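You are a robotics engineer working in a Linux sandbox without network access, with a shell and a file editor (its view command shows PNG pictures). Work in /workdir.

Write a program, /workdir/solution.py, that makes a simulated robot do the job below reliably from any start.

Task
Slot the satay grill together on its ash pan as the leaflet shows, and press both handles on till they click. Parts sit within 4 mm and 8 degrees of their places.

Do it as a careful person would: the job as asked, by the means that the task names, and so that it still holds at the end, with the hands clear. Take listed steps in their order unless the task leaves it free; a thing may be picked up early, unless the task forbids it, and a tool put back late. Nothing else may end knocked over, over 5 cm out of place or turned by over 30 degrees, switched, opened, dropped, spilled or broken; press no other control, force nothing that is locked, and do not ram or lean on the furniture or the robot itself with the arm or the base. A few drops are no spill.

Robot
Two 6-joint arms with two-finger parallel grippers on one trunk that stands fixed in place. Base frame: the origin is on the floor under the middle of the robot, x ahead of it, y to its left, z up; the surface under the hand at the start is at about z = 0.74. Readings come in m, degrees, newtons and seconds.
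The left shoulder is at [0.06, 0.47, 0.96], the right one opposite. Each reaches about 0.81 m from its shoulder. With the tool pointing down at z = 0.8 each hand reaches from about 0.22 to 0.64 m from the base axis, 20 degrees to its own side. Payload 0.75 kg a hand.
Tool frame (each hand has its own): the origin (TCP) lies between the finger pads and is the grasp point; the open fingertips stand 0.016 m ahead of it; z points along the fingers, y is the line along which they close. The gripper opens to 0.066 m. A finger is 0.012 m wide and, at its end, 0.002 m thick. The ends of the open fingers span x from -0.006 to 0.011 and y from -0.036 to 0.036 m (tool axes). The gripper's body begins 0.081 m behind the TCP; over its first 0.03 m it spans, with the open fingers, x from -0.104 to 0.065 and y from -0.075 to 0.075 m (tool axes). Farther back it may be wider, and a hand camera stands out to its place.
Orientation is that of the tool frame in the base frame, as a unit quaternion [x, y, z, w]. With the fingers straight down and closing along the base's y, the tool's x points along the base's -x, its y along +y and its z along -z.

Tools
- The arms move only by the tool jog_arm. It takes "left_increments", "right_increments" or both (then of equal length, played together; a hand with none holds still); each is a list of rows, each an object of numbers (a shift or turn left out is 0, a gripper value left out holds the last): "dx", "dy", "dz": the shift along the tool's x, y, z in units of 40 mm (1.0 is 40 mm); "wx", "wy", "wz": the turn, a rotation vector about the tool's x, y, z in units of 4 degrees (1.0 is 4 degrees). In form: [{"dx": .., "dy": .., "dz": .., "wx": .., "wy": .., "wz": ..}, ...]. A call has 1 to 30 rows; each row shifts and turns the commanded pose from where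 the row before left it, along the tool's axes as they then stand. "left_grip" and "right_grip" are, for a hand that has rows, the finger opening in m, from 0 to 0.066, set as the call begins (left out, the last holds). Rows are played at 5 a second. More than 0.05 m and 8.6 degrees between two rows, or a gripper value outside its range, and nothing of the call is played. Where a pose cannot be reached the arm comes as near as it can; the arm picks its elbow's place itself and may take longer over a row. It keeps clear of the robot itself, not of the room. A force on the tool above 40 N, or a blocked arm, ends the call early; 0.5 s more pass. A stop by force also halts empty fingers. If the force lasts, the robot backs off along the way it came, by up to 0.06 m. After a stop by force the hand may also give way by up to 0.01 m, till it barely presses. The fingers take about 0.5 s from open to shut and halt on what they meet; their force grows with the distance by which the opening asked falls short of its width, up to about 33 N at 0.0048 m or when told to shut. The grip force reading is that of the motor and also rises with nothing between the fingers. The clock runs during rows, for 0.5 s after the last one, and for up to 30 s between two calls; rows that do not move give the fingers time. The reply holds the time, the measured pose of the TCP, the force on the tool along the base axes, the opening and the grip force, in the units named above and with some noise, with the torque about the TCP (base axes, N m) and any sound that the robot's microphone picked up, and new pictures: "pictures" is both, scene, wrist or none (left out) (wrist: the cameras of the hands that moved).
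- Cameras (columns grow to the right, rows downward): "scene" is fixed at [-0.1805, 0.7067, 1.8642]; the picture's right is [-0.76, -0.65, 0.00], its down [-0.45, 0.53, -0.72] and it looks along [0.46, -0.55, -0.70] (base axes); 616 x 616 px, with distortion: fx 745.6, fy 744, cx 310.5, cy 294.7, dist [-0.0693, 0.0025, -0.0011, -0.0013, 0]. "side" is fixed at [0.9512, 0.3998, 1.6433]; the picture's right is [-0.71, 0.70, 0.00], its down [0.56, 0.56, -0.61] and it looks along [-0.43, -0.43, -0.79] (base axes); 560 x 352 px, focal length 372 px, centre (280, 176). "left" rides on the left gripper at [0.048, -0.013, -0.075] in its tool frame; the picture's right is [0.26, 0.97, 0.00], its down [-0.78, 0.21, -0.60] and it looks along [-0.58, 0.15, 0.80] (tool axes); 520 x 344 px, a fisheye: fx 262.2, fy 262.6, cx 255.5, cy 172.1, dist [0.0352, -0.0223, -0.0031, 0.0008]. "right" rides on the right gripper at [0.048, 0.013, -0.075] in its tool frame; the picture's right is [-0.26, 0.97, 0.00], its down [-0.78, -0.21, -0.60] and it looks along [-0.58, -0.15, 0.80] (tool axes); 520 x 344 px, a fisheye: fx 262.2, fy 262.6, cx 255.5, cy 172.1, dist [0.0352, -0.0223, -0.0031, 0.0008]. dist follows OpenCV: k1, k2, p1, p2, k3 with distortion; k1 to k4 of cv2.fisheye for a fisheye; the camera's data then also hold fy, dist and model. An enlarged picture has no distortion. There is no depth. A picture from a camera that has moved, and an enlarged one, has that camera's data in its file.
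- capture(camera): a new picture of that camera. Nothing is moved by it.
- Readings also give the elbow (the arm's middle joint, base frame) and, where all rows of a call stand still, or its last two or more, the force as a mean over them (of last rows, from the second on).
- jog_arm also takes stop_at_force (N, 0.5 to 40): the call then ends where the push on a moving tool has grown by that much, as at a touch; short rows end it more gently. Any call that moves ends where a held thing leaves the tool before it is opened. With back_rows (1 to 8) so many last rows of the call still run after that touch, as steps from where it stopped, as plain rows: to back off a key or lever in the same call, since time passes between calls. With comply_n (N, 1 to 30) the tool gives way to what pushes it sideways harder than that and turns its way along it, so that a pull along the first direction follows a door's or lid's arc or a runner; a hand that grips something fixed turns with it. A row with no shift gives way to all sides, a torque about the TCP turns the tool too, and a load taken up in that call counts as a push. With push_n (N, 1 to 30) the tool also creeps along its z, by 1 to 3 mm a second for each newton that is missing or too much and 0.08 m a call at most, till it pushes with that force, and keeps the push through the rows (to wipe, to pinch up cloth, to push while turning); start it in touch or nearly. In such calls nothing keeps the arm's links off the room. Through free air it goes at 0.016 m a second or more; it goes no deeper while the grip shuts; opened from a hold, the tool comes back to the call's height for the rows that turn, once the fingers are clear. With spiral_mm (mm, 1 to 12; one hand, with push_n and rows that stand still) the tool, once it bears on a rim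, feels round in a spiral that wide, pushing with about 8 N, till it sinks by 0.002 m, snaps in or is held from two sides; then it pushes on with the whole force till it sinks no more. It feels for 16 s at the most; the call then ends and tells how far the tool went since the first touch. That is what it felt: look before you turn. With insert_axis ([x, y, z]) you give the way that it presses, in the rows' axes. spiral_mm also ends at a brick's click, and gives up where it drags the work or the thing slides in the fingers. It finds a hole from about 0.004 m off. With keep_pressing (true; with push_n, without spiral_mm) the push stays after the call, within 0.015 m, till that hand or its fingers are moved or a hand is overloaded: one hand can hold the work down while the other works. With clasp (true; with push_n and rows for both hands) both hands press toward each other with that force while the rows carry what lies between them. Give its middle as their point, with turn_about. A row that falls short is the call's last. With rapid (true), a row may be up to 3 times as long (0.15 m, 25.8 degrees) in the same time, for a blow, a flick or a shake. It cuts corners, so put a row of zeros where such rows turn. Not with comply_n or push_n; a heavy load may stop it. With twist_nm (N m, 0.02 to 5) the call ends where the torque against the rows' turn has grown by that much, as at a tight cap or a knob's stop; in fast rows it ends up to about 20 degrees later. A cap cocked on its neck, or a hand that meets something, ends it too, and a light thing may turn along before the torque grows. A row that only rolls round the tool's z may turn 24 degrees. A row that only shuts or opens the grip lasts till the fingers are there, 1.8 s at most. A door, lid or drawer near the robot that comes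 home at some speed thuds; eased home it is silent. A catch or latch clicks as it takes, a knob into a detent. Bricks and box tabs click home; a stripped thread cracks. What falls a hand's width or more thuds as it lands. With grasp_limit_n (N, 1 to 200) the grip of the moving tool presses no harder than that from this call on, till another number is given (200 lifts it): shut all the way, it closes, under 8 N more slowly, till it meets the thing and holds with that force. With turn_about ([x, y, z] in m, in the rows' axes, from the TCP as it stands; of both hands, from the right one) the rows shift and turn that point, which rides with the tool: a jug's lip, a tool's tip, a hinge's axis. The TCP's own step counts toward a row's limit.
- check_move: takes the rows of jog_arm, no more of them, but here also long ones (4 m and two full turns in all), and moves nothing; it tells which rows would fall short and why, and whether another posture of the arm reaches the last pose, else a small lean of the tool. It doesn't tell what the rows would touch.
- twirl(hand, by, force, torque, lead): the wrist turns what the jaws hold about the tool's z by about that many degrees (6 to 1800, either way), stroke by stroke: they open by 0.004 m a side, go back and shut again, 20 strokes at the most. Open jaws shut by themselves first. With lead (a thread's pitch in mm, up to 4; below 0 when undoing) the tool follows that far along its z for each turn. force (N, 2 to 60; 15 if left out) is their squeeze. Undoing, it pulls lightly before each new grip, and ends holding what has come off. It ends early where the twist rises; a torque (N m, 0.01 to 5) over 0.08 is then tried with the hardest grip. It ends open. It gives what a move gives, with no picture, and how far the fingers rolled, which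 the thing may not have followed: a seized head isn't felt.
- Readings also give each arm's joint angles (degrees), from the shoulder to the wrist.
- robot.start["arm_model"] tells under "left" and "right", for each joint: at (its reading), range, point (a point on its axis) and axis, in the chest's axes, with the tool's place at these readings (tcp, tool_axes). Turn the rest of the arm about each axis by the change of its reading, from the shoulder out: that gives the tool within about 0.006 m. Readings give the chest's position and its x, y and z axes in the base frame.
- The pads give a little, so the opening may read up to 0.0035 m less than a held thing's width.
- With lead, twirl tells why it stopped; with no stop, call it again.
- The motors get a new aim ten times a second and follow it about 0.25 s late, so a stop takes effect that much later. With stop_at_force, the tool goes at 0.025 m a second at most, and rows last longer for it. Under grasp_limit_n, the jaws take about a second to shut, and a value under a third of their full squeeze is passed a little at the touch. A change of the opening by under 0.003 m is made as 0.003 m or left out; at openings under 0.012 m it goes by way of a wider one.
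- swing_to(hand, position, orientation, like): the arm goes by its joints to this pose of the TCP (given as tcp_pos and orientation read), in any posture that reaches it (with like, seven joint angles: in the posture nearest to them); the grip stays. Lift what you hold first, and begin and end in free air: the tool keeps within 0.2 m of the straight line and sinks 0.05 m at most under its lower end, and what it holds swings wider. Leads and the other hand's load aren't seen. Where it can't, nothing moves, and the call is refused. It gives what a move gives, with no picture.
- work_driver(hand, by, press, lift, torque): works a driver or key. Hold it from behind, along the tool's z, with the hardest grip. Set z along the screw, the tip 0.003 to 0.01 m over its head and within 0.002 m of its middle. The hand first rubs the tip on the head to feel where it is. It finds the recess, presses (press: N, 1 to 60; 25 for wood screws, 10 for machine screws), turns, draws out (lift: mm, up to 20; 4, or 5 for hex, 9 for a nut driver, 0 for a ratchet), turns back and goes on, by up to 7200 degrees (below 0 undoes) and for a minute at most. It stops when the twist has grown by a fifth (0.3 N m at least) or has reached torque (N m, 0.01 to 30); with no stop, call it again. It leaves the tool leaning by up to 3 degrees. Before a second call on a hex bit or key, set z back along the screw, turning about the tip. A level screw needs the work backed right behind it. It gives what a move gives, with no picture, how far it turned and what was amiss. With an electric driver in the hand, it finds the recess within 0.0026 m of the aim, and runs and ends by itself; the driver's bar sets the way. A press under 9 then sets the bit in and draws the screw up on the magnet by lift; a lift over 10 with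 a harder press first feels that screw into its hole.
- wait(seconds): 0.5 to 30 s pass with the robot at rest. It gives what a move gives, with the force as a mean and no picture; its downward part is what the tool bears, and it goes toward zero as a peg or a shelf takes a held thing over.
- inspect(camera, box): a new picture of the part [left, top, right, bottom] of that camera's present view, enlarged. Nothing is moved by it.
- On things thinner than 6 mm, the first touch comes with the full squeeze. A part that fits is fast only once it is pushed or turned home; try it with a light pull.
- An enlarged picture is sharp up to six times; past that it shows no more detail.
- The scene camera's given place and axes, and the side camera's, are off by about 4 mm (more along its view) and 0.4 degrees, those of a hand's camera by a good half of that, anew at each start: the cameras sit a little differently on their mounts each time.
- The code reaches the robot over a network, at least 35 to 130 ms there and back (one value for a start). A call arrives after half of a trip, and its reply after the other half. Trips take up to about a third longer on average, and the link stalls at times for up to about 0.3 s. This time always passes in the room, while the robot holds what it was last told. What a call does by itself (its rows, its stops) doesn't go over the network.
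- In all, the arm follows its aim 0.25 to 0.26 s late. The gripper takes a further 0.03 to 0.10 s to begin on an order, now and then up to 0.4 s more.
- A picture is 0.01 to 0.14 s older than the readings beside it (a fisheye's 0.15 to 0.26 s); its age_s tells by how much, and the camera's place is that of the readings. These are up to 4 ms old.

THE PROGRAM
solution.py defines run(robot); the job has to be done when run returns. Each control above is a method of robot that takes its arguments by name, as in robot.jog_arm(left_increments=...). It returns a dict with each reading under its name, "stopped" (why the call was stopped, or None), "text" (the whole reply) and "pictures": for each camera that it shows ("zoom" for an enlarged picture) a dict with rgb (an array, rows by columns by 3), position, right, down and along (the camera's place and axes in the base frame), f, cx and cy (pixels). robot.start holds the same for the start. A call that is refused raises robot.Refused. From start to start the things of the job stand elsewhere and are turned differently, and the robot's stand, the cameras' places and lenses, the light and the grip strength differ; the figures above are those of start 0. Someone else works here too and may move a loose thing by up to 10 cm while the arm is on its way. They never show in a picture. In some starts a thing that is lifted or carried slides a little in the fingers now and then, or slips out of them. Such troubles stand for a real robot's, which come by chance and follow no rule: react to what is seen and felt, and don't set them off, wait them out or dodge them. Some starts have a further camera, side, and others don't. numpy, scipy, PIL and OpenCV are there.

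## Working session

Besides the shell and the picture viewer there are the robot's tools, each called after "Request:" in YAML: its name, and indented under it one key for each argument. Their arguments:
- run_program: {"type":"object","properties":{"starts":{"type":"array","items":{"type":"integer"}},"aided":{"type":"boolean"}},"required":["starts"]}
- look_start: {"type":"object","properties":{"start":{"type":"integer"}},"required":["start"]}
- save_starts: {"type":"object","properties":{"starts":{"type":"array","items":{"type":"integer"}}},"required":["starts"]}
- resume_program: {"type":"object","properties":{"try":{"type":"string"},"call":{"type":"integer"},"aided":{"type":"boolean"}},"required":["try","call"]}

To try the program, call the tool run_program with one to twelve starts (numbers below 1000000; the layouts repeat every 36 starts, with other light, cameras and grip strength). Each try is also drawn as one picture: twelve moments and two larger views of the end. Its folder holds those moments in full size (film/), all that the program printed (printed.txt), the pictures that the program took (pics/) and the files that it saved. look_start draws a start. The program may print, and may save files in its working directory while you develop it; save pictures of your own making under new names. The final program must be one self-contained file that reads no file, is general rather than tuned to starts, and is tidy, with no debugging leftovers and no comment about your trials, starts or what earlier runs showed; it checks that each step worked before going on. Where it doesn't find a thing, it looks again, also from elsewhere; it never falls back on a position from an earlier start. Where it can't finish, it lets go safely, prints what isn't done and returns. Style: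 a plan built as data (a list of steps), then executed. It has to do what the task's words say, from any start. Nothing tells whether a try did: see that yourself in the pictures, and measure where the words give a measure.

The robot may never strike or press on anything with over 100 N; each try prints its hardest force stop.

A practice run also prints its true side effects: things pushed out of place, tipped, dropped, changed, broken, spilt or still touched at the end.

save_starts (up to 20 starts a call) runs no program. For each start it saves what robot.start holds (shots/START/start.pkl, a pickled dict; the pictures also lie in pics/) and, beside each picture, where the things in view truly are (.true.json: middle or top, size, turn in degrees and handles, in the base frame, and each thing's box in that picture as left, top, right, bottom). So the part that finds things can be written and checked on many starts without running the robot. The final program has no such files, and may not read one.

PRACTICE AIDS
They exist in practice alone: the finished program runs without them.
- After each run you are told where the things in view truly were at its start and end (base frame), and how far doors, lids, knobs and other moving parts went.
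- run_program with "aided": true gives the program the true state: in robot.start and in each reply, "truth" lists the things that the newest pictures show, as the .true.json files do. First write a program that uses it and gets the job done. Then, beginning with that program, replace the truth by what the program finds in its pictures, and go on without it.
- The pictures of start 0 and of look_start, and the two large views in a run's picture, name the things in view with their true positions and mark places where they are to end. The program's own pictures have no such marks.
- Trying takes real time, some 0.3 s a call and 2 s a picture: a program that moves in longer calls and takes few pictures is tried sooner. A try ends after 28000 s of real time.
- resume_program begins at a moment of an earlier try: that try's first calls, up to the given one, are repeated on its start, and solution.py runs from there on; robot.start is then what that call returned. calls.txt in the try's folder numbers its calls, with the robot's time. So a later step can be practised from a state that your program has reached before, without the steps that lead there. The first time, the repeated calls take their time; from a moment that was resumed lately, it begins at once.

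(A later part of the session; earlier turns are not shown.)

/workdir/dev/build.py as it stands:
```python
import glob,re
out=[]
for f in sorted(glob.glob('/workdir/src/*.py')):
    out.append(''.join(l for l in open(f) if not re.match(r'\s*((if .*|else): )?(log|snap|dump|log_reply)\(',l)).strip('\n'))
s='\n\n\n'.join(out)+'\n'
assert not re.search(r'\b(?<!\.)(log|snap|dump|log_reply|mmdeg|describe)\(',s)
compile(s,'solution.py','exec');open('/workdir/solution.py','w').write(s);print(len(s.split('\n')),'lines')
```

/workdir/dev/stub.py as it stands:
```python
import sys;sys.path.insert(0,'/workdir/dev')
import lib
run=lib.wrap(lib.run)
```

Request:
run_program:
  starts: [34,35,3627,7232,36030,108012,252014,360016,540019,720021]

```text
start 34: the program ran to its end; ended at 952 s after 621 calls; force stops 0; side effects: none; picture: runs/031_start34/film.png
truly, at the start (base frame, m): end plate middle [0.39, 0.18, 0.802], turned -90.0 degrees; end plate middle [0.39, 0.32, 0.802], turned -90.0 degrees; dividing plate middle [0.39, 0.25, 0.781], turned -90.0 degrees; side plate middle [0.572, 0.265, 0.784], turned -90.0 degrees; side plate middle [0.512, 0.265, 0.784], turned -90.0 degrees; charcoal grate middle [0.568, -0.243, 0.773], turned 3.0 degrees; charcoal grate middle [0.568, -0.455, 0.769], turned -144.0 degrees; grill bar middle [0.442, -0.283, 0.754], turned 100.0 degrees; grill bar middle [0.319, -0.231, 0.754], turned 89.0 degrees; grill bar middle [0.293, -0.332, 0.752], turned -19.0 degrees; grill bar middle [0.41, -0.459, 0.753], turned 8.0 degrees; grill bar middle [0.465, -0.344, 0.754], turned 76.0 degrees; wooden handle middle [0.613, -0.343, 0.762], turned 113.0 degrees; wooden handle middle [0.461, -0.227, 0.762], turned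 97.0 degrees; grill kitting board middle [0.46, -0.025, 0.753], turned -90.0 degrees; ash pan middle [0.475, -0.025, 0.76], turned -90.0 degrees
truly, at the end (base frame, m): end plate middle [0.476, 0.075, 0.808], turned 90.0 degrees; end plate middle [0.475, -0.125, 0.808], turned -90.0 degrees; dividing plate middle [0.475, -0.025, 0.787], turned -90.0 degrees; side plate middle [0.522, -0.025, 0.806], turned -90.0 degrees; side plate middle [0.428, -0.025, 0.806], turned 90.0 degrees; charcoal grate middle [0.475, -0.074, 0.779], turned 90.0 degrees; charcoal grate middle [0.477, 0.025, 0.779], turned -90.0 degrees; grill bar middle [0.474, 0.011, 0.839], turned -90.0 degrees; grill bar middle [0.476, -0.025, 0.839], turned -90.0 degrees; grill bar middle [0.475, -0.097, 0.839], turned 90.0 degrees; grill bar middle [0.476, -0.061, 0.839], turned 90.0 degrees; grill bar middle [0.475, 0.047, 0.839], turned 90.0 degrees; wooden handle middle [0.476, 0.075, 0.856], turned 90.0 degrees; wooden handle middle [0.475, -0.125, 0.856], turned -90.0 degrees; green work t-shirt middle [0.643, 0.542, 0.784], its own corners (two of the hem, then the upper outer ends) [[0.737, 0.55, 0.743], [0.633, 0.524, 0.742], [0.724, 0.671, 0.752], [0.712, 0.483, 0.741]], the middle of its top edge [0.533, 0.574, 0.745], 12% lying open
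The grill is together and both handles have clicked.

start 35: the program ran to its end; ended at 903 s after 598 calls; force stops 0; side effects: none; picture: runs/031_start35/film.png
truly, at the start (base frame, m): end plate middle [0.49, 0.18, 0.802], turned -90.0 degrees; end plate middle [0.49, 0.32, 0.802], turned -90.0 degrees; dividing plate middle [0.49, 0.25, 0.781], turned -90.0 degrees; side plate middle [0.672, 0.265, 0.784], turned -90.0 degrees; side plate middle [0.612, 0.265, 0.784], turned -90.0 degrees; charcoal grate middle [0.632, -0.231, 0.773], turned 0.0 degrees; charcoal grate middle [0.65, -0.446, 0.773], turned 92.0 degrees; grill bar middle [0.468, -0.185, 0.754], turned 85.0 degrees; grill bar middle [0.738, -0.388, 0.744], turned -101.0 degrees; grill bar middle [0.494, -0.269, 0.754], turned -90.0 degrees; grill bar middle [0.406, -0.281, 0.754], turned -6.0 degrees; grill bar middle [0.494, -0.345, 0.754], turned -90.0 degrees; wooden handle middle [0.492, -0.412, 0.762], turned 12.0 degrees; wooden handle middle [0.429, -0.429, 0.762], turned -134.0 degrees; grill kitting board middle [0.56, -0.025, 0.753], turned -90.0 degrees; ash pan middle [0.575, -0.025, 0.76], turned -90.0 degrees
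truly, at the end (base frame, m): end plate middle [0.539, 0.075, 0.808], turned -86.0 degrees; end plate middle [0.551, -0.126, 0.808], turned 94.0 degrees; dividing plate middle [0.545, -0.025, 0.787], turned 94.0 degrees; side plate middle [0.497, -0.029, 0.806], turned -86.0 degrees; side plate middle [0.592, -0.023, 0.806], turned -87.0 degrees; charcoal grate middle [0.548, -0.074, 0.779], turned -87.0 degrees; charcoal grate middle [0.541, 0.025, 0.779], turned 94.0 degrees; grill bar middle [0.544, 0.01, 0.839], turned 93.0 degrees; grill bar middle [0.738, -0.388, 0.744], turned -101.0 degrees; grill bar middle [0.546, -0.062, 0.839], turned 93.0 degrees; grill bar middle [0.545, -0.026, 0.839], turned 94.0 degrees; grill bar middle [0.541, 0.046, 0.839], turned -86.0 degrees; wooden handle middle [0.487, -0.417, 0.762], turned 16.0 degrees; wooden handle middle [0.425, -0.438, 0.762], turned -130.0 degrees
Trying the outer right bar again: no bar is within reach.
Trying the outer right bar again: no bar is within reach.
Trying the outer right bar again: no bar is within reach.
Trying the outer right bar again: no bar is within reach.
Trying the outer right bar again: no bar is within reach.
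Trying the outer right bar again: no bar is within reach.
Trying the outer right bar again: no bar is within reach.
Trying the outer right bar again: no bar is within reach.
Trouble: no bar is within reach
Not in place: outer right bar, right handle, left handle

start 3627: the program ran to its end; ended at 1199 s after 760 calls; force stops 0; side effects: none; picture: runs/031_start3627/film.png
truly, at the start (base frame, m): end plate middle [0.49, 0.18, 0.802], turned -90.0 degrees; end plate middle [0.49, 0.32, 0.802], turned -90.0 degrees; dividing plate middle [0.49, 0.25, 0.781], turned -90.0 degrees; side plate middle [0.672, 0.265, 0.784], turned -90.0 degrees; side plate middle [0.612, 0.265, 0.784], turned -90.0 degrees; charcoal grate middle [0.648, -0.24, 0.773], turned -90.0 degrees; charcoal grate middle [0.529, -0.232, 0.773], turned -14.0 degrees; grill bar middle [0.716, -0.307, 0.754], turned -177.0 degrees; grill bar middle [0.421, -0.147, 0.754], turned -97.0 degrees; grill bar middle [0.405, -0.292, 0.754], turned 8.0 degrees; grill bar middle [0.494, -0.307, 0.754], turned -90.0 degrees; grill bar middle [0.604, -0.344, 0.754], turned -96.0 degrees; wooden handle middle [0.598, -0.464, 0.76], turned -149.0 degrees; wooden handle middle [0.469, -0.377, 0.762], turned 112.0 degrees; grill kitting board middle [0.56, -0.025, 0.753], turned -90.0 degrees; ash pan middle [0.575, -0.025, 0.76], turned -90.0 degrees
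truly, at the end (base frame, m): end plate middle [0.531, 0.075, 0.808], turned -86.0 degrees; end plate middle [0.547, -0.125, 0.808], turned 94.0 degrees; dividing plate middle [0.539, -0.025, 0.787], turned 94.0 degrees; side plate middle [0.492, -0.029, 0.806], turned -85.0 degrees; side plate middle [0.586, -0.022, 0.806], turned -85.0 degrees; charcoal grate middle [0.533, 0.025, 0.779], turned -86.0 degrees; charcoal grate middle [0.543, -0.075, 0.779], turned -86.0 degrees; grill bar middle [0.545, -0.097, 0.839], turned 94.0 degrees; grill bar middle [0.539, -0.026, 0.839], turned -86.0 degrees; grill bar middle [0.532, 0.046, 0.839], turned -86.0 degrees; grill bar middle [0.537, 0.01, 0.839], turned -86.0 degrees; grill bar middle [0.541, -0.062, 0.839], turned -86.0 degrees; wooden handle middle [0.531, 0.075, 0.856], turned -85.0 degrees; wooden handle middle [0.547, -0.125, 0.856], turned -85.0 degrees
The grill is together and both handles have clicked.

start 7232: the program ran to its end; ended at 1091 s after 707 calls; force stops 0; side effects: none; picture: runs/031_start7232/film.png
truly, at the start (base frame, m): end plate middle [0.49, 0.18, 0.802], turned -90.0 degrees; end plate middle [0.49, 0.32, 0.802], turned -90.0 degrees; dividing plate middle [0.49, 0.25, 0.781], turned -90.0 degrees; side plate middle [0.672, 0.265, 0.784], turned -90.0 degrees; side plate middle [0.612, 0.265, 0.784], turned -90.0 degrees; charcoal grate middle [0.656, -0.249, 0.773], turned -1.0 degrees; charcoal grate middle [0.708, -0.426, 0.769], turned 170.0 degrees; grill bar middle [0.406, -0.188, 0.754], turned 7.0 degrees; grill bar middle [0.494, -0.231, 0.754], turned -90.0 degrees; grill bar middle [0.494, -0.269, 0.754], turned -90.0 degrees;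 grill bar middle [0.408, -0.358, 0.754], turned -177.0 degrees; grill bar middle [0.494, -0.345, 0.754], turned -90.0 degrees; wooden handle middle [0.409, -0.453, 0.762], turned -103.0 degrees; wooden handle middle [0.55, -0.39, 0.762], turned -126.0 degrees; grill kitting board middle [0.56, -0.025, 0.753], turned -90.0 degrees; ash pan middle [0.575, -0.025, 0.76], turned -90.0 degrees
truly, at the end (base frame, m): end plate middle [0.538, 0.075, 0.808], turned -86.0 degrees; end plate middle [0.551, -0.125, 0.808], turned -86.0 degrees; dividing plate middle [0.545, -0.025, 0.787], turned 94.0 degrees; side plate middle [0.498, -0.029, 0.806], turned -86.0 degrees; side plate middle [0.592, -0.023, 0.806], turned -86.0 degrees; charcoal grate middle [0.549, -0.075, 0.779], turned -86.0 degrees; charcoal grate middle [0.541, 0.024, 0.779], turned -86.0 degrees; grill bar middle [0.547, -0.061, 0.839], turned 94.0 degrees; grill bar middle [0.549, -0.098, 0.839], turned -86.0 degrees; grill bar middle [0.542, 0.01, 0.839], turned -86.0 degrees; grill bar middle [0.543, -0.026, 0.839], turned -86.0 degrees; grill bar middle [0.54, 0.046, 0.839], turned -86.0 degrees; wooden handle middle [0.538, 0.075, 0.856], turned -87.0 degrees; wooden handle middle [0.551, -0.125, 0.856], turned 93.0 degrees
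The grill is together and both handles have clicked.

start 36030: the program ran to its end; ended at 970 s after 639 calls; force stops 0; side effects: none; picture: runs/031_start36030/film.png
truly, at the start (base frame, m): end plate middle [0.34, 0.18, 0.802], turned -90.0 degrees; end plate middle [0.34, 0.32, 0.802], turned -90.0 degrees; dividing plate middle [0.34, 0.25, 0.781], turned -90.0 degrees; side plate middle [0.522, 0.265, 0.784], turned -90.0 degrees; side plate middle [0.462, 0.265, 0.784], turned -90.0 degrees; charcoal grate middle [0.525, -0.238, 0.773], turned -177.0 degrees; charcoal grate middle [0.538, -0.38, 0.773], turned 153.0 degrees; grill bar middle [0.344, -0.193, 0.754], turned -90.0 degrees; grill bar middle [0.45, -0.27, 0.754], turned -2.0 degrees; grill bar middle [0.344, -0.269, 0.754], turned -90.0 degrees; grill bar middle [0.344, -0.307, 0.754], turned -90.0 degrees; grill bar middle [0.344, -0.345, 0.754], turned -90.0 degrees; wooden handle middle [0.391, -0.466, 0.759], turned 136.0 degrees; wooden handle middle [0.319, -0.46, 0.761], turned 28.0 degrees; ash pan middle [0.425, -0.025, 0.76], turned -90.0 degrees; grill kitting board middle [0.41, -0.025, 0.753], turned -90.0 degrees
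truly, at the end (base frame, m): end plate middle [0.424, 0.075, 0.808], turned 90.0 degrees; end plate middle [0.425, -0.125, 0.808], turned -90.0 degrees; dividing plate middle [0.425, -0.025, 0.787], turned 90.0 degrees; side plate middle [0.472, -0.025, 0.806], turned 90.0 degrees; side plate middle [0.378, -0.025, 0.806], turned -90.0 degrees; charcoal grate middle [0.426, 0.024, 0.779], turned -90.0 degrees; charcoal grate middle [0.426, -0.075, 0.779], turned 90.0 degrees; grill bar middle [0.424, -0.097, 0.839], turned -90.0 degrees; grill bar middle [0.425, -0.025, 0.839], turned -90.0 degrees; grill bar middle [0.425, 0.047, 0.839], turned 90.0 degrees; grill bar middle [0.426, 0.012, 0.839], turned 90.0 degrees; grill bar middle [0.427, -0.061, 0.839], turned 90.0 degrees; wooden handle middle [0.425, -0.125, 0.856], turned -90.0 degrees; wooden handle middle [0.424, 0.076, 0.856], turned -90.0 degrees; green work t-shirt middle [0.593, 0.542, 0.784], its own corners (two of the hem, then the upper outer ends) [[0.687, 0.55, 0.743], [0.583, 0.524, 0.742], [0.674, 0.671, 0.752], [0.662, 0.483, 0.741]], the middle of its top edge [0.483, 0.574, 0.745], 12% lying open
Trying the dividing plate again: the dividing plate has slid in the fingers.
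The grill is together and both handles have clicked.

start 108012: the program ran to its end; ended at 1185 s after 725 calls; force stops 0; side effects: none; picture: runs/031_start108012/film.png
truly, at the start (base frame, m): end plate middle [0.44, 0.18, 0.802], turned -90.0 degrees; end plate middle [0.44, 0.32, 0.802], turned -90.0 degrees; dividing plate middle [0.44, 0.25, 0.781], turned -90.0 degrees; side plate middle [0.622, 0.265, 0.784], turned -90.0 degrees; side plate middle [0.562, 0.265, 0.784], turned -90.0 degrees; charcoal grate middle [0.598, -0.24, 0.773], turned -90.0 degrees; charcoal grate middle [0.57, -0.356, 0.773], turned -4.0 degrees; grill bar middle [0.444, -0.193, 0.754], turned -90.0 degrees; grill bar middle [0.444, -0.231, 0.754], turned -90.0 degrees; grill bar middle [0.444, -0.269, 0.754], turned -90.0 degrees; grill bar middle [0.34, -0.282, 0.75], turned -12.0 degrees; grill bar middle [0.358, -0.447, 0.754], turned 169.0 degrees; wooden handle middle [0.573, -0.462, 0.76], turned 126.0 degrees; wooden handle middle [0.418, -0.425, 0.762], turned 35.0 degrees; ash pan middle [0.525, -0.025, 0.76], turned -90.0 degrees; grill kitting board middle [0.51, -0.025, 0.753], turned -90.0 degrees
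truly, at the end (base frame, m): end plate middle [0.524, -0.125, 0.808], turned 90.0 degrees; end plate middle [0.525, 0.075, 0.808], turned 90.0 degrees; dividing plate middle [0.525, -0.025, 0.787], turned -90.0 degrees; side plate middle [0.478, -0.025, 0.806], turned -90.0 degrees; side plate middle [0.572, -0.025, 0.806], turned -90.0 degrees; charcoal grate middle [0.524, 0.024, 0.779], turned -90.0 degrees; charcoal grate middle [0.523, -0.076, 0.779], turned -90.0 degrees; grill bar middle [0.524, -0.061, 0.839], turned -90.0 degrees; grill bar middle [0.525, 0.047, 0.839], turned 90.0 degrees; grill bar middle [0.525, 0.011, 0.839], turned -90.0 degrees; grill bar middle [0.526, -0.097, 0.839], turned -90.0 degrees; grill bar middle [0.524, -0.025, 0.839], turned -90.0 degrees; wooden handle middle [0.525, 0.075, 0.856], turned -90.0 degrees; wooden handle middle [0.524, -0.126, 0.856], turned -90.0 degrees
Trying the right grate again: the grate has slid in the fingers.
The grill is together and both handles have clicked.

start 252014: the program ran to its end; ended at 1111 s after 699 calls; force stops 0; side effects: none; picture: runs/031_start252014/film.png
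truly, at the start (base frame, m): end plate middle [0.44, 0.18, 0.802], turned -90.0 degrees; end plate middle [0.44, 0.32, 0.802], turned -90.0 degrees; dividing plate middle [0.44, 0.25, 0.781], turned -90.0 degrees; side plate middle [0.622, 0.265, 0.784], turned -90.0 degrees; side plate middle [0.562, 0.265, 0.784], turned -90.0 degrees; charcoal grate middle [0.598, -0.24, 0.773], turned -90.0 degrees; charcoal grate middle [0.598, -0.37, 0.773], turned -90.0 degrees; grill bar middle [0.444, -0.193, 0.754], turned -90.0 degrees; grill bar middle [0.341, -0.335, 0.751], turned 15.0 degrees; grill bar middle [0.595, -0.166, 0.754], turned 92.0 degrees; grill bar middle [0.426, -0.238, 0.754], turned 88.0 degrees; grill bar middle [0.534, -0.276, 0.754], turned -2.0 degrees; wooden handle middle [0.511, -0.393, 0.762], turned 25.0 degrees; wooden handle middle [0.666, -0.427, 0.762], turned 0.0 degrees; grill kitting board middle [0.51, -0.025, 0.753], turned -90.0 degrees; ash pan middle [0.525, -0.025, 0.76], turned -90.0 degrees
truly, at the end (base frame, m): end plate middle [0.525, 0.075, 0.808], turned 90.0 degrees; end plate middle [0.525, -0.125, 0.808], turned -90.0 degrees; dividing plate middle [0.525, -0.025, 0.787], turned -90.0 degrees; side plate middle [0.477, -0.025, 0.806], turned -90.0 degrees; side plate middle [0.572, -0.025, 0.806], turned -90.0 degrees; charcoal grate middle [0.524, 0.024, 0.779], turned -90.0 degrees; charcoal grate middle [0.524, -0.074, 0.779], turned -90.0 degrees; grill bar middle [0.525, 0.047, 0.839], turned 90.0 degrees; grill bar middle [0.526, -0.061, 0.839], turned -90.0 degrees; grill bar middle [0.525, -0.097, 0.839], turned -90.0 degrees; grill bar middle [0.525, 0.011, 0.839], turned 90.0 degrees; grill bar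 middle [0.526, -0.025, 0.839], turned -90.0 degrees; wooden handle middle [0.525, -0.125, 0.856], turned -90.0 degrees; wooden handle middle [0.525, 0.075, 0.856], turned -90.0 degrees
The grill is together and both handles have clicked.

start 360016: the program ran to its end; ended at 1276 s after 761 calls; force stops 0; side effects: none; picture: runs/031_start360016/film.png
truly, at the start (base frame, m): end plate middle [0.44, 0.18, 0.802], turned -90.0 degrees; end plate middle [0.44, 0.32, 0.802], turned -90.0 degrees; dividing plate middle [0.44, 0.25, 0.781], turned -90.0 degrees; side plate middle [0.622, 0.265, 0.784], turned -90.0 degrees; side plate middle [0.562, 0.265, 0.784], turned -90.0 degrees; charcoal grate middle [0.619, -0.244, 0.773], turned 129.0 degrees; charcoal grate middle [0.639, -0.434, 0.769], turned -129.0 degrees; grill bar middle [0.444, -0.193, 0.754], turned -90.0 degrees; grill bar middle [0.421, -0.279, 0.754], turned 87.0 degrees; grill bar middle [0.336, -0.423, 0.751], turned -35.0 degrees; grill bar middle [0.444, -0.307, 0.754], turned -90.0 degrees; grill bar middle [0.536, -0.435, 0.754], turned 164.0 degrees; wooden handle middle [0.467, -0.373, 0.762], turned 151.0 degrees; wooden handle middle [0.485, -0.238, 0.762], turned -87.0 degrees; grill kitting board middle [0.51, -0.025, 0.753], turned -90.0 degrees; ash pan middle [0.525, -0.025, 0.76], turned -90.0 degrees
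truly, at the end (base frame, m): end plate middle [0.526, -0.125, 0.808], turned 90.0 degrees; end plate middle [0.525, 0.075, 0.808], turned -90.0 degrees; dividing plate middle [0.525, -0.025, 0.787], turned 90.0 degrees; side plate middle [0.478, -0.025, 0.806], turned -90.0 degrees; side plate middle [0.573, -0.025, 0.806], turned -90.0 degrees; charcoal grate middle [0.527, 0.026, 0.779], turned 90.0 degrees; charcoal grate middle [0.527, -0.076, 0.779], turned -90.0 degrees; grill bar middle [0.526, 0.011, 0.839], turned -90.0 degrees; grill bar middle [0.526, -0.061, 0.839], turned -90.0 degrees; grill bar middle [0.525, 0.047, 0.839], turned -90.0 degrees; grill bar middle [0.525, -0.097, 0.839], turned -90.0 degrees; grill bar middle [0.525, -0.025, 0.839], turned -90.0 degrees; wooden handle middle [0.526, -0.125, 0.856], turned 90.0 degrees; wooden handle middle [0.525, 0.074, 0.856], turned -89.0 degrees
Trying the near side plate again: the side plate slipped out of the left hand.
The grill is together and both handles have clicked.

start 540019: the program ran to its end; ended at 1078 s after 669 calls; force stops 0; side effects: none; picture: runs/031_start540019/film.png
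truly, at the start (base frame, m): end plate middle [0.44, 0.18, 0.802], turned -90.0 degrees; end plate middle [0.44, 0.32, 0.802], turned -90.0 degrees; dividing plate middle [0.44, 0.25, 0.781], turned -90.0 degrees; side plate middle [0.622, 0.265, 0.784], turned -90.0 degrees; side plate middle [0.562, 0.265, 0.784], turned -90.0 degrees; charcoal grate middle [0.598, -0.24, 0.773], turned -90.0 degrees; charcoal grate middle [0.662, -0.382, 0.773], turned -50.0 degrees; grill bar middle [0.444, -0.193, 0.754], turned -90.0 degrees; grill bar middle [0.373, -0.228, 0.754], turned 104.0 degrees; grill bar middle [0.328, -0.347, 0.744], turned -177.0 degrees; grill bar middle [0.528, -0.297, 0.754], turned -177.0 degrees; grill bar middle [0.444, -0.345, 0.754], turned -90.0 degrees; wooden handle middle [0.487, -0.438, 0.762], turned -143.0 degrees; wooden handle middle [0.429, -0.393, 0.762], turned -3.0 degrees; grill kitting board middle [0.51, -0.025, 0.753], turned -90.0 degrees; ash pan middle [0.525, -0.025, 0.76], turned -90.0 degrees
truly, at the end (base frame, m): end plate middle [0.525, 0.075, 0.808], turned 90.0 degrees; end plate middle [0.525, -0.125, 0.808], turned -90.0 degrees; dividing plate middle [0.525, -0.025, 0.787], turned -90.0 degrees; side plate middle [0.478, -0.025, 0.806], turned -90.0 degrees; side plate middle [0.573, -0.025, 0.806], turned -90.0 degrees; charcoal grate middle [0.524, -0.075, 0.779], turned -90.0 degrees; charcoal grate middle [0.524, 0.024, 0.779], turned 90.0 degrees; grill bar middle [0.527, 0.046, 0.839], turned 90.0 degrees; grill bar middle [0.526, 0.011, 0.839], turned 90.0 degrees; grill bar middle [0.525, -0.097, 0.839], turned -90.0 degrees; grill bar middle [0.526, -0.025, 0.839], turned 90.0 degrees;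 grill bar middle [0.527, -0.061, 0.839], turned -90.0 degrees; wooden handle middle [0.525, 0.075, 0.856], turned 91.0 degrees; wooden handle middle [0.525, -0.125, 0.856], turned 90.0 degrees
The grill is together and both handles have clicked.

start 720021: the program ran to its end; ended at 933 s after 663 calls; force stops 0; side effects: none; picture: runs/031_start720021/film.png
truly, at the start (base frame, m): end plate middle [0.44, 0.13, 0.802], turned -90.0 degrees; end plate middle [0.44, 0.27, 0.802], turned -90.0 degrees; dividing plate middle [0.44, 0.2, 0.781], turned -90.0 degrees; side plate middle [0.622, 0.215, 0.784], turned -90.0 degrees; side plate middle [0.562, 0.215, 0.784], turned -90.0 degrees; charcoal grate middle [0.625, -0.266, 0.773], turned -170.0 degrees; charcoal grate middle [0.603, -0.489, 0.773], turned -91.0 degrees; grill bar middle [0.4, -0.275, 0.754], turned -12.0 degrees; grill bar middle [0.632, -0.401, 0.754], turned 73.0 degrees; grill bar middle [0.421, -0.434, 0.754], turned 152.0 degrees; grill bar middle [0.444, -0.357, 0.754], turned -90.0 degrees; grill bar middle [0.549, -0.275, 0.754], turned 179.0 degrees; wooden handle middle [0.501, -0.45, 0.762], turned -112.0 degrees; wooden handle middle [0.336, -0.46, 0.759], turned 130.0 degrees; grill kitting board middle [0.51, -0.075, 0.753], turned -90.0 degrees; ash pan middle [0.525, -0.075, 0.76], turned -90.0 degrees
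truly, at the end (base frame, m): end plate middle [0.525, 0.026, 0.808], turned -90.0 degrees; end plate middle [0.525, -0.175, 0.808], turned -90.0 degrees; dividing plate middle [0.525, -0.075, 0.787], turned 90.0 degrees; side plate middle [0.477, -0.075, 0.806], turned -90.0 degrees; side plate middle [0.572, -0.075, 0.806], turned -90.0 degrees; charcoal grate middle [0.524, -0.027, 0.779], turned -90.0 degrees; charcoal grate middle [0.524, -0.126, 0.779], turned -90.0 degrees; grill bar middle [0.525, -0.038, 0.839], turned -90.0 degrees; grill bar middle [0.525, -0.147, 0.839], turned 90.0 degrees; grill bar middle [0.525, -0.002, 0.839], turned -90.0 degrees; grill bar middle [0.525, -0.111, 0.839], turned 90.0 degrees; grill bar middle [0.525, -0.075, 0.839], turned 90.0 degrees; wooden handle middle [0.525, -0.175, 0.856], turned 90.0 degrees; wooden handle middle [0.525, 0.026, 0.856], turned -90.0 degrees; green work t-shirt middle [0.693, 0.492, 0.784], its own corners (two of the hem, then the upper outer ends) [[0.787, 0.5, 0.743], [0.683, 0.474, 0.742], [0.774, 0.621, 0.752], [0.762, 0.433, 0.741]], the middle of its top edge [0.583, 0.524, 0.745], 12% lying open
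The grill is together and both handles have clicked.
```

```bash
cd /workdir
cp dev/stub.py solution.py
```

```text
(no output)
```

Request:
run_program:
  starts: [35,71,107]

```text
start 35: the program ran to its end; ended at 966 s after 617 calls; force stops 0; side effects: none; picture: runs/032_start35/film.png
truly, at the start (base frame, m): end plate middle [0.49, 0.18, 0.802], turned -90.0 degrees; end plate middle [0.49, 0.32, 0.802], turned -90.0 degrees; dividing plate middle [0.49, 0.25, 0.781], turned -90.0 degrees; side plate middle [0.672, 0.265, 0.784], turned -90.0 degrees; side plate middle [0.612, 0.265, 0.784], turned -90.0 degrees; charcoal grate middle [0.632, -0.231, 0.773], turned 0.0 degrees; charcoal grate middle [0.65, -0.446, 0.773], turned 92.0 degrees; grill bar middle [0.468, -0.185, 0.754], turned 85.0 degrees; grill bar middle [0.738, -0.388, 0.744], turned -101.0 degrees; grill bar middle [0.494, -0.269, 0.754], turned -90.0 degrees; grill bar middle [0.406, -0.281, 0.754], turned -6.0 degrees; grill bar middle [0.494, -0.345, 0.754], turned -90.0 degrees; wooden handle middle [0.492, -0.412, 0.762], turned 12.0 degrees; wooden handle middle [0.429, -0.429, 0.762], turned -134.0 degrees; grill kitting board middle [0.56, -0.025, 0.753], turned -90.0 degrees; ash pan middle [0.575, -0.025, 0.76], turned -90.0 degrees
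truly, at the end (base frame, m): end plate middle [0.538, 0.075, 0.808], turned -86.0 degrees; end plate middle [0.551, -0.125, 0.808], turned 94.0 degrees; dividing plate middle [0.545, -0.025, 0.787], turned 94.0 degrees; side plate middle [0.498, -0.028, 0.806], turned -86.0 degrees; side plate middle [0.592, -0.022, 0.806], turned -86.0 degrees; charcoal grate middle [0.549, -0.075, 0.779], turned -86.0 degrees; charcoal grate middle [0.543, 0.024, 0.779], turned 93.0 degrees; grill bar middle [0.544, 0.01, 0.839], turned 94.0 degrees; grill bar middle [0.738, -0.388, 0.744], turned -101.0 degrees; grill bar middle [0.54, 0.047, 0.839], turned -86.0 degrees; grill bar middle [0.545, -0.025, 0.839], turned 94.0 degrees; grill bar middle [0.547, -0.061, 0.839], turned 94.0 degrees; wooden handle middle [0.487, -0.417, 0.762], turned 16.0 degrees; wooden handle middle [0.426, -0.438, 0.762], turned -130.0 degrees

start 71: the program ran to its end; ended at 958 s after 615 calls; force stops 0; side effects: none; picture: runs/032_start71/film.png
truly, at the start (base frame, m): end plate middle [0.49, 0.18, 0.802], turned -90.0 degrees; end plate middle [0.49, 0.32, 0.802], turned -90.0 degrees; dividing plate middle [0.49, 0.25, 0.781], turned -90.0 degrees; side plate middle [0.672, 0.265, 0.784], turned -90.0 degrees; side plate middle [0.612, 0.265, 0.784], turned -90.0 degrees; charcoal grate middle [0.632, -0.231, 0.773], turned 0.0 degrees; charcoal grate middle [0.65, -0.446, 0.773], turned 92.0 degrees; grill bar middle [0.468, -0.185, 0.754], turned 85.0 degrees; grill bar middle [0.738, -0.388, 0.744], turned -101.0 degrees; grill bar middle [0.494, -0.269, 0.754], turned -90.0 degrees; grill bar middle [0.406, -0.281, 0.754], turned -6.0 degrees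; grill bar middle [0.494, -0.345, 0.754], turned -90.0 degrees; wooden handle middle [0.492, -0.412, 0.762], turned 12.0 degrees; wooden handle middle [0.429, -0.429, 0.762], turned -134.0 degrees; grill kitting board middle [0.56, -0.025, 0.753], turned -90.0 degrees; ash pan middle [0.575, -0.025, 0.76], turned -90.0 degrees
truly, at the end (base frame, m): end plate middle [0.529, 0.074, 0.808], turned -86.0 degrees; end plate middle [0.546, -0.126, 0.808], turned -86.0 degrees; dividing plate middle [0.537, -0.026, 0.787], turned 94.0 degrees; side plate middle [0.49, -0.03, 0.806], turned -85.0 degrees; side plate middle [0.584, -0.023, 0.806], turned -85.0 degrees; charcoal grate middle [0.541, -0.075, 0.779], turned -86.0 degrees; charcoal grate middle [0.533, 0.023, 0.779], turned 94.0 degrees; grill bar middle [0.535, 0.01, 0.839], turned 95.0 degrees; grill bar middle [0.738, -0.388, 0.744], turned -101.0 degrees; grill bar middle [0.537, -0.027, 0.839], turned 95.0 degrees; grill bar middle [0.541, -0.062, 0.839], turned 95.0 degrees; grill bar middle [0.533, 0.045, 0.839], turned -86.0 degrees; wooden handle middle [0.486, -0.419, 0.762], turned 17.0 degrees; wooden handle middle [0.425, -0.441, 0.762], turned -129.0 degrees

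start 107: the program ran to its end; ended at 922 s after 583 calls; force stops 0; side effects: none; picture: runs/032_start107/film.png
truly, at the start (base frame, m): end plate middle [0.49, 0.18, 0.802], turned -90.0 degrees; end plate middle [0.49, 0.32, 0.802], turned -90.0 degrees; dividing plate middle [0.49, 0.25, 0.781], turned -90.0 degrees; side plate middle [0.672, 0.265, 0.784], turned -90.0 degrees; side plate middle [0.612, 0.265, 0.784], turned -90.0 degrees; charcoal grate middle [0.632, -0.231, 0.773], turned 0.0 degrees; charcoal grate middle [0.65, -0.446, 0.773], turned 92.0 degrees; grill bar middle [0.468, -0.185, 0.754], turned 85.0 degrees; grill bar middle [0.738, -0.388, 0.744], turned -101.0 degrees; grill bar middle [0.494, -0.269, 0.754], turned -90.0 degrees; grill bar middle [0.406, -0.281, 0.754], turned -6.0 degrees; grill bar middle [0.494, -0.345, 0.754], turned -90.0 degrees; wooden handle middle [0.492, -0.412, 0.762], turned 12.0 degrees; wooden handle middle [0.429, -0.429, 0.762], turned -134.0 degrees; grill kitting board middle [0.56, -0.025, 0.753], turned -90.0 degrees; ash pan middle [0.575, -0.025, 0.76], turned -90.0 degrees
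truly, at the end (base frame, m): end plate middle [0.547, -0.126, 0.808], turned 94.0 degrees; end plate middle [0.532, 0.074, 0.808], turned -86.0 degrees; dividing plate middle [0.54, -0.026, 0.787], turned 94.0 degrees; side plate middle [0.492, -0.03, 0.806], turned -86.0 degrees; side plate middle [0.587, -0.023, 0.806], turned -86.0 degrees; charcoal grate middle [0.542, -0.077, 0.779], turned -86.0 degrees; charcoal grate middle [0.534, 0.024, 0.779], turned 94.0 degrees; grill bar middle [0.541, -0.063, 0.839], turned 94.0 degrees; grill bar middle [0.738, -0.388, 0.744], turned -101.0 degrees; grill bar middle [0.537, 0.009, 0.839], turned -86.0 degrees; grill bar middle [0.534, 0.046, 0.839], turned -86.0 degrees; grill bar middle [0.54, -0.027, 0.839], turned 94.0 degrees; wooden handle middle [0.487, -0.419, 0.762], turned 17.0 degrees; wooden handle middle [0.425, -0.44, 0.762], turned -129.0 degrees
```

```bash
cd /workdir && python3 dev/build.py && cmp solution.py dev/solution_030.py && echo same && python3 dev/chk.py; wc -l solution.py; ls runs | tail -30
```

```text
2453 lines
same
unused {'_', '__init__'}
undefined set()
attrs never read set()
confirm unused {'row', 'column'} undefined set()
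long 0 120
2452 solution.py
029_start149
029_start150
029_start151
029_start152
029_start157
029_start161
029_start166
030_start24
030_start25
030_start26
030_start27
030_start28
030_start29
030_start30
030_start31
030_start32
030_start33
031_start108012
031_start252014
031_start34
031_start35
031_start360016
031_start36030
031_start3627
031_start540019
031_start720021
031_start7232
032_start107
032_start35
032_start71
```

```bash
cd /workdir && wc -l src/*.py && cat src/70_plan.py
```

```text
   102 src/10_base.py
   191 src/20_shapes.py
   261 src/30_vision.py
   188 src/35_finding.py
   353 src/40_arm.py
   290 src/50_cell.py
   254 src/60_grips.py
   159 src/70_plan.py
   105 src/75_stock.py
    78 src/78_descent.py
   500 src/80_job.py
  2481 total
# ---------------------------------------------------------------------------- the plan

# A step puts one part at its place on the pan (millimetres, and degrees about the upright),
# into or onto its supports, which are earlier steps.
Step = namedtuple("Step", "name kind place yaw supports")
SIDE_FOOT = PAN_FLOOR + SLOT_FLOOR - SIDE_SLOT
TAB_TOP = PAN_FLOOR + SHAPES["end plate"].high[2] / MM
CROSS_PLATES = ("right end plate", "left end plate", "dividing plate")
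SIDE_PLATES = ("far side plate", "near side plate")

PLAN = [
    Step("right end plate", "end plate", (0, -CHANNEL_Y, PAN_FLOOR), 0, ()),
    Step("left end plate", "end plate", (0, CHANNEL_Y, PAN_FLOOR), 0, ()),
    Step("dividing plate", "dividing plate", (0, 0, PAN_FLOOR), 0, ()),
    Step("far side plate", "side plate", (SLOT_X, 0, SIDE_FOOT), 90, CROSS_PLATES),
    Step("near side plate", "side plate", (-SLOT_X, 0, SIDE_FOOT), 90, CROSS_PLATES),
    Step("right grate", "grate", (0, -CHANNEL_Y / 2, PAN_FLOOR), 90, SIDE_PLATES),
    Step("left grate", "grate", (0, CHANNEL_Y / 2, PAN_FLOOR), 90, SIDE_PLATES),
    Step("middle bar", "bar", (0, 0, SIDE_FOOT + NOTCH_FLOOR), 0, SIDE_PLATES),
    Step("inner left bar", "bar", (0, BAR_PITCH, SIDE_FOOT + NOTCH_FLOOR), 0, SIDE_PLATES),
    Step("outer left bar", "bar", (0, 2 * BAR_PITCH, SIDE_FOOT + NOTCH_FLOOR), 0, SIDE_PLATES),
    Step("inner right bar", "bar", (0, -BAR_PITCH, SIDE_FOOT + NOTCH_FLOOR), 0, SIDE_PLATES),
    Step("outer right bar", "bar", (0, -2 * BAR_PITCH, SIDE_FOOT + NOTCH_FLOOR), 0, SIDE_PLATES),
    Step("right handle", "handle", (0, -CHANNEL_Y, TAB_TOP - HANDLE_SLOT), 0, ("right end plate",)),
    Step("left handle", "handle", (0, CHANNEL_Y, TAB_TOP - HANDLE_SLOT), 0, ("left end plate",)),
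]
STEPS = {step.name: step for step in PLAN}
KIT = Counter(step.kind for step in PLAN)

# How each kind goes in, by heights above its place: where it first meets its guides, where to check
# that it has not caught on an edge, how far to wiggle it if it has, where to look at it again, how
# far it swerves towards the pan's middle, so as to pass one guide after the other, how far from
# its place it may come to sit, and from where it slides home by itself.
Entry = namedtuple("Entry", "height checks wiggle looks swerve play drop", defaults=((), ((0, 0),), 2.5, -np.inf))
ENTRIES = {"end plate": Entry(14, (4,), (0, 2.2)),
           "dividing plate": Entry(14, (4,), (0, 2.2)),
           "side plate": Entry(60, (53, 40, 28, 14), (1.5, 1.5)),
           "grate": Entry(84, (78, 69, 66, 55, 34, 16), (2.2, 2.2), looks=(55,),
                          swerve=((36, 0), (50, -2), (66, -2), (69, 4)), play=3.4, drop=10),
           "bar": Entry(5, (), (0, 2)),
           "handle": Entry(HANDLE_SLOT, (11,), (0.8, 6), looks=(5,))}
ONTO_THE_BOARD = Entry(0, (8,), (0, 0))

# Where the arm is too short to set a part right down, it may let it slide the last bit between
# its guides. These are the choices: lean, height above the place, and cost.
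RELEASES = {kind: [(0, 0, 0)] for kind in KIT}
RELEASES["side plate"] += [(s * lean, lift, cost) for s in SIGNS
                           for lean, lift, cost in ((3, 12, 3.5), (6, 22, 5), (9, 25, 7.5), (12, 27, 12))]
RELEASES["grate"] += [(0, lift, 1 + lift / 4) for lift in (6, 12, 20, 30, 40)]
# A board that stands farther off than this is swung nearer, by no more than this at its
# middle. It turns about a point at its right end.
FARTHEST_BOARD, LONGEST_DRAW, BOARD_PIVOT = 0.525, 0.036, np.array([0, -0.445, 0])
# Spots on the board where one hand may lay a part down for the other, or for another grip.
SPOTS = [(-112, y) for y in range(-200, 121, 40)] + [(x, y) for x in (-40, 40) for y in (-190, -260)]


def leant(degrees, height):
    """A plate leant about a line at this height above its lower edge."""
    return pose(height * MM * Z) @ turned(X, degrees) @ pose(-height * MM * Z)


def unrolled(part):
    """The pose of a bar, rolled about its length till its top looks up."""
    T = part.pose
    return part.shape.spun(T, turned(X, -np.arctan2(T[2, 1], T[2, 2]) / DEG))


def stance(part):
    """A part's pose; for a side plate that stands on the board, as it would be without its lean."""
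    T = part.pose
    standing = part.kind == "side plate" and part.parent.shape is BOARD and T[2, 2] > 0.95
    return T @ leant(-np.arctan2(T[2, 1], T[2, 2]) / DEG, 10) if standing else T


def free_spots(cell, part):
    """Poses in which a part can be laid on the board, clear of all else."""
    others = [thing for thing in cell.parts + [cell.pan] if thing is not part]
    for (x, y), yaw in itertools.product(SPOTS, range(0, 180, 15)):
        T = pose((x * MM, y * MM, 0), turn(Z, yaw))
        ghost = Frame(shifted(T, 4 * MM * Z), cell.board, part.shape)
        if (apply(T, 0.8 * part.shape.box)[:, 0].min() > BOARD.low[0]
                and clearance([ghost], others, 13 * MM) > 12 * MM
                and clearance([ghost], [cell.board], 4 * MM) > 3.5 * MM):
            yield from (cell.board.pose @ T @ half for half in HALF_TURNS)


def sources(cell, part):
    """The tables of holds by which the arms can take a part where it is."""
    for arm in cell.arms:
        if arm.held is part:
            return [InHand(arm)]
    places, costs = [part.pose], [0]
    if part.kind == "bar":
        rolls, flat = np.arange(-14, 15, 7), unrolled(part)
        places = [shifted(part.shape.spun(flat, turned(X, roll)), 0.16 * abs(roll) * MM * Z) for roll in rolls]
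        costs = (rolls / 4) ** 2
    if part.kind == "side plate":
        leans = np.arange(-3, 4, 1.5)
        places, costs = [stance(part) @ leant(lean, 10) for lean in leans], np.abs(leans / 2.5) ** 3
    return [Holds(cell, arm, part, GRIPS[part.kind], places, costs, 0.04) for arm in cell.arms]


def endings(kind, seat):
    """The poses in which a part may be let go over a seat, each with its cost and the way down to it."""
    top = ENTRIES[kind].height + 10
    return [(seat @ pose(lift * MM * Z) @ leant(lean, SIDE_SLOT + 4) @ half, cost, (top - lift) * MM)
            for lean, lift, cost in RELEASES[kind] for half in HALF_TURNS]


def easiest(cell, parts, most):
    """The one of these parts that is easiest to pick up, or None."""
    holds = cheapest([(directly, source, source) for part in parts for source in sources(cell, part)], most)
    return holds and holds[0].part


def shoves(shape, along):
    """How a lying part moves as a fingertip pushes on its side, this far from its middle, farther and farther."""
    if not along:
        return [pose(-way * MM * Y) for way in range(15, 76, 10)]
    pivot = (along * MM - np.copysign(np.hypot(along * MM, shape.high[0]), along)) * X
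    return [pose(pivot) @ turned(Z, -np.copysign(angle, along)) @ pose(-pivot) for angle in range(12, 37, 6)]


def rakings(cell, part):
    """Ways to move a lying part with the shut fingertips to where it can be picked up."""
    others = [thing for thing in cell.things() if thing is not part]

    def free(T):
        return clearance([Frame(shifted(T, 5 * MM * Z), shape=part.shape)], others) > MM

    yaws = range(0, 360, 90 if part.kind == "grate" else 180)
    for yaw, (along, grips) in itertools.product(yaws, HOOKS[part.kind].items()):
        place = unrolled(part) @ turned(Z, yaw)
        moved = (place @ T @ inverse(place) @ part.pose for T in shoves(part.shape, along))
        ends = list(itertools.takewhile(free, moved))
        for arm in cell.arms if ends else ():
            hook = Holds(cell, arm, part, grips, [place], 0, 0.045)
            yield by_raking, hook, Holds(cell, arm, part, GRIPS[part.kind], ends, 0, 0.04)


def choose_way(cell, part, options):
    """The holds by which a part is best brought to one of these endings, or None."""
    starts = [source for source in sources(cell, part) if source.costs.min() < DEAREST]
    if not starts or not options:
        return None
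    grips, ways = GRIPS[part.kind], []
    seats = {arm: Holds(cell, arm, part, grips, *zip(*options)) for arm in cell.arms}
    spots = [] if "plate" in part.kind else list(free_spots(cell, part))
    ups = {arm: Holds(cell, arm, part, grips, spots, 0, 0.04) for arm in cell.arms if spots}
    for source in starts:
        arm, other, held = source.arm, cell.other(source.arm), isinstance(source, InHand)
        ways.append((directly, source, Holds(cell, arm, part, source.grips, *zip(*options)) if held else seats[arm]))
        ways.append((hand_to_hand, source, Meetings(cell, part, source, seats[other]), seats[other]))
        if spots:
            down = Holds(cell, arm, part, source.grips, spots, 0, 0.04) if held else ups[arm]
            ways += [(by_the_board, source, down, ups[taker], seats[taker]) for taker in cell.arms]
    return cheapest(ways)
```

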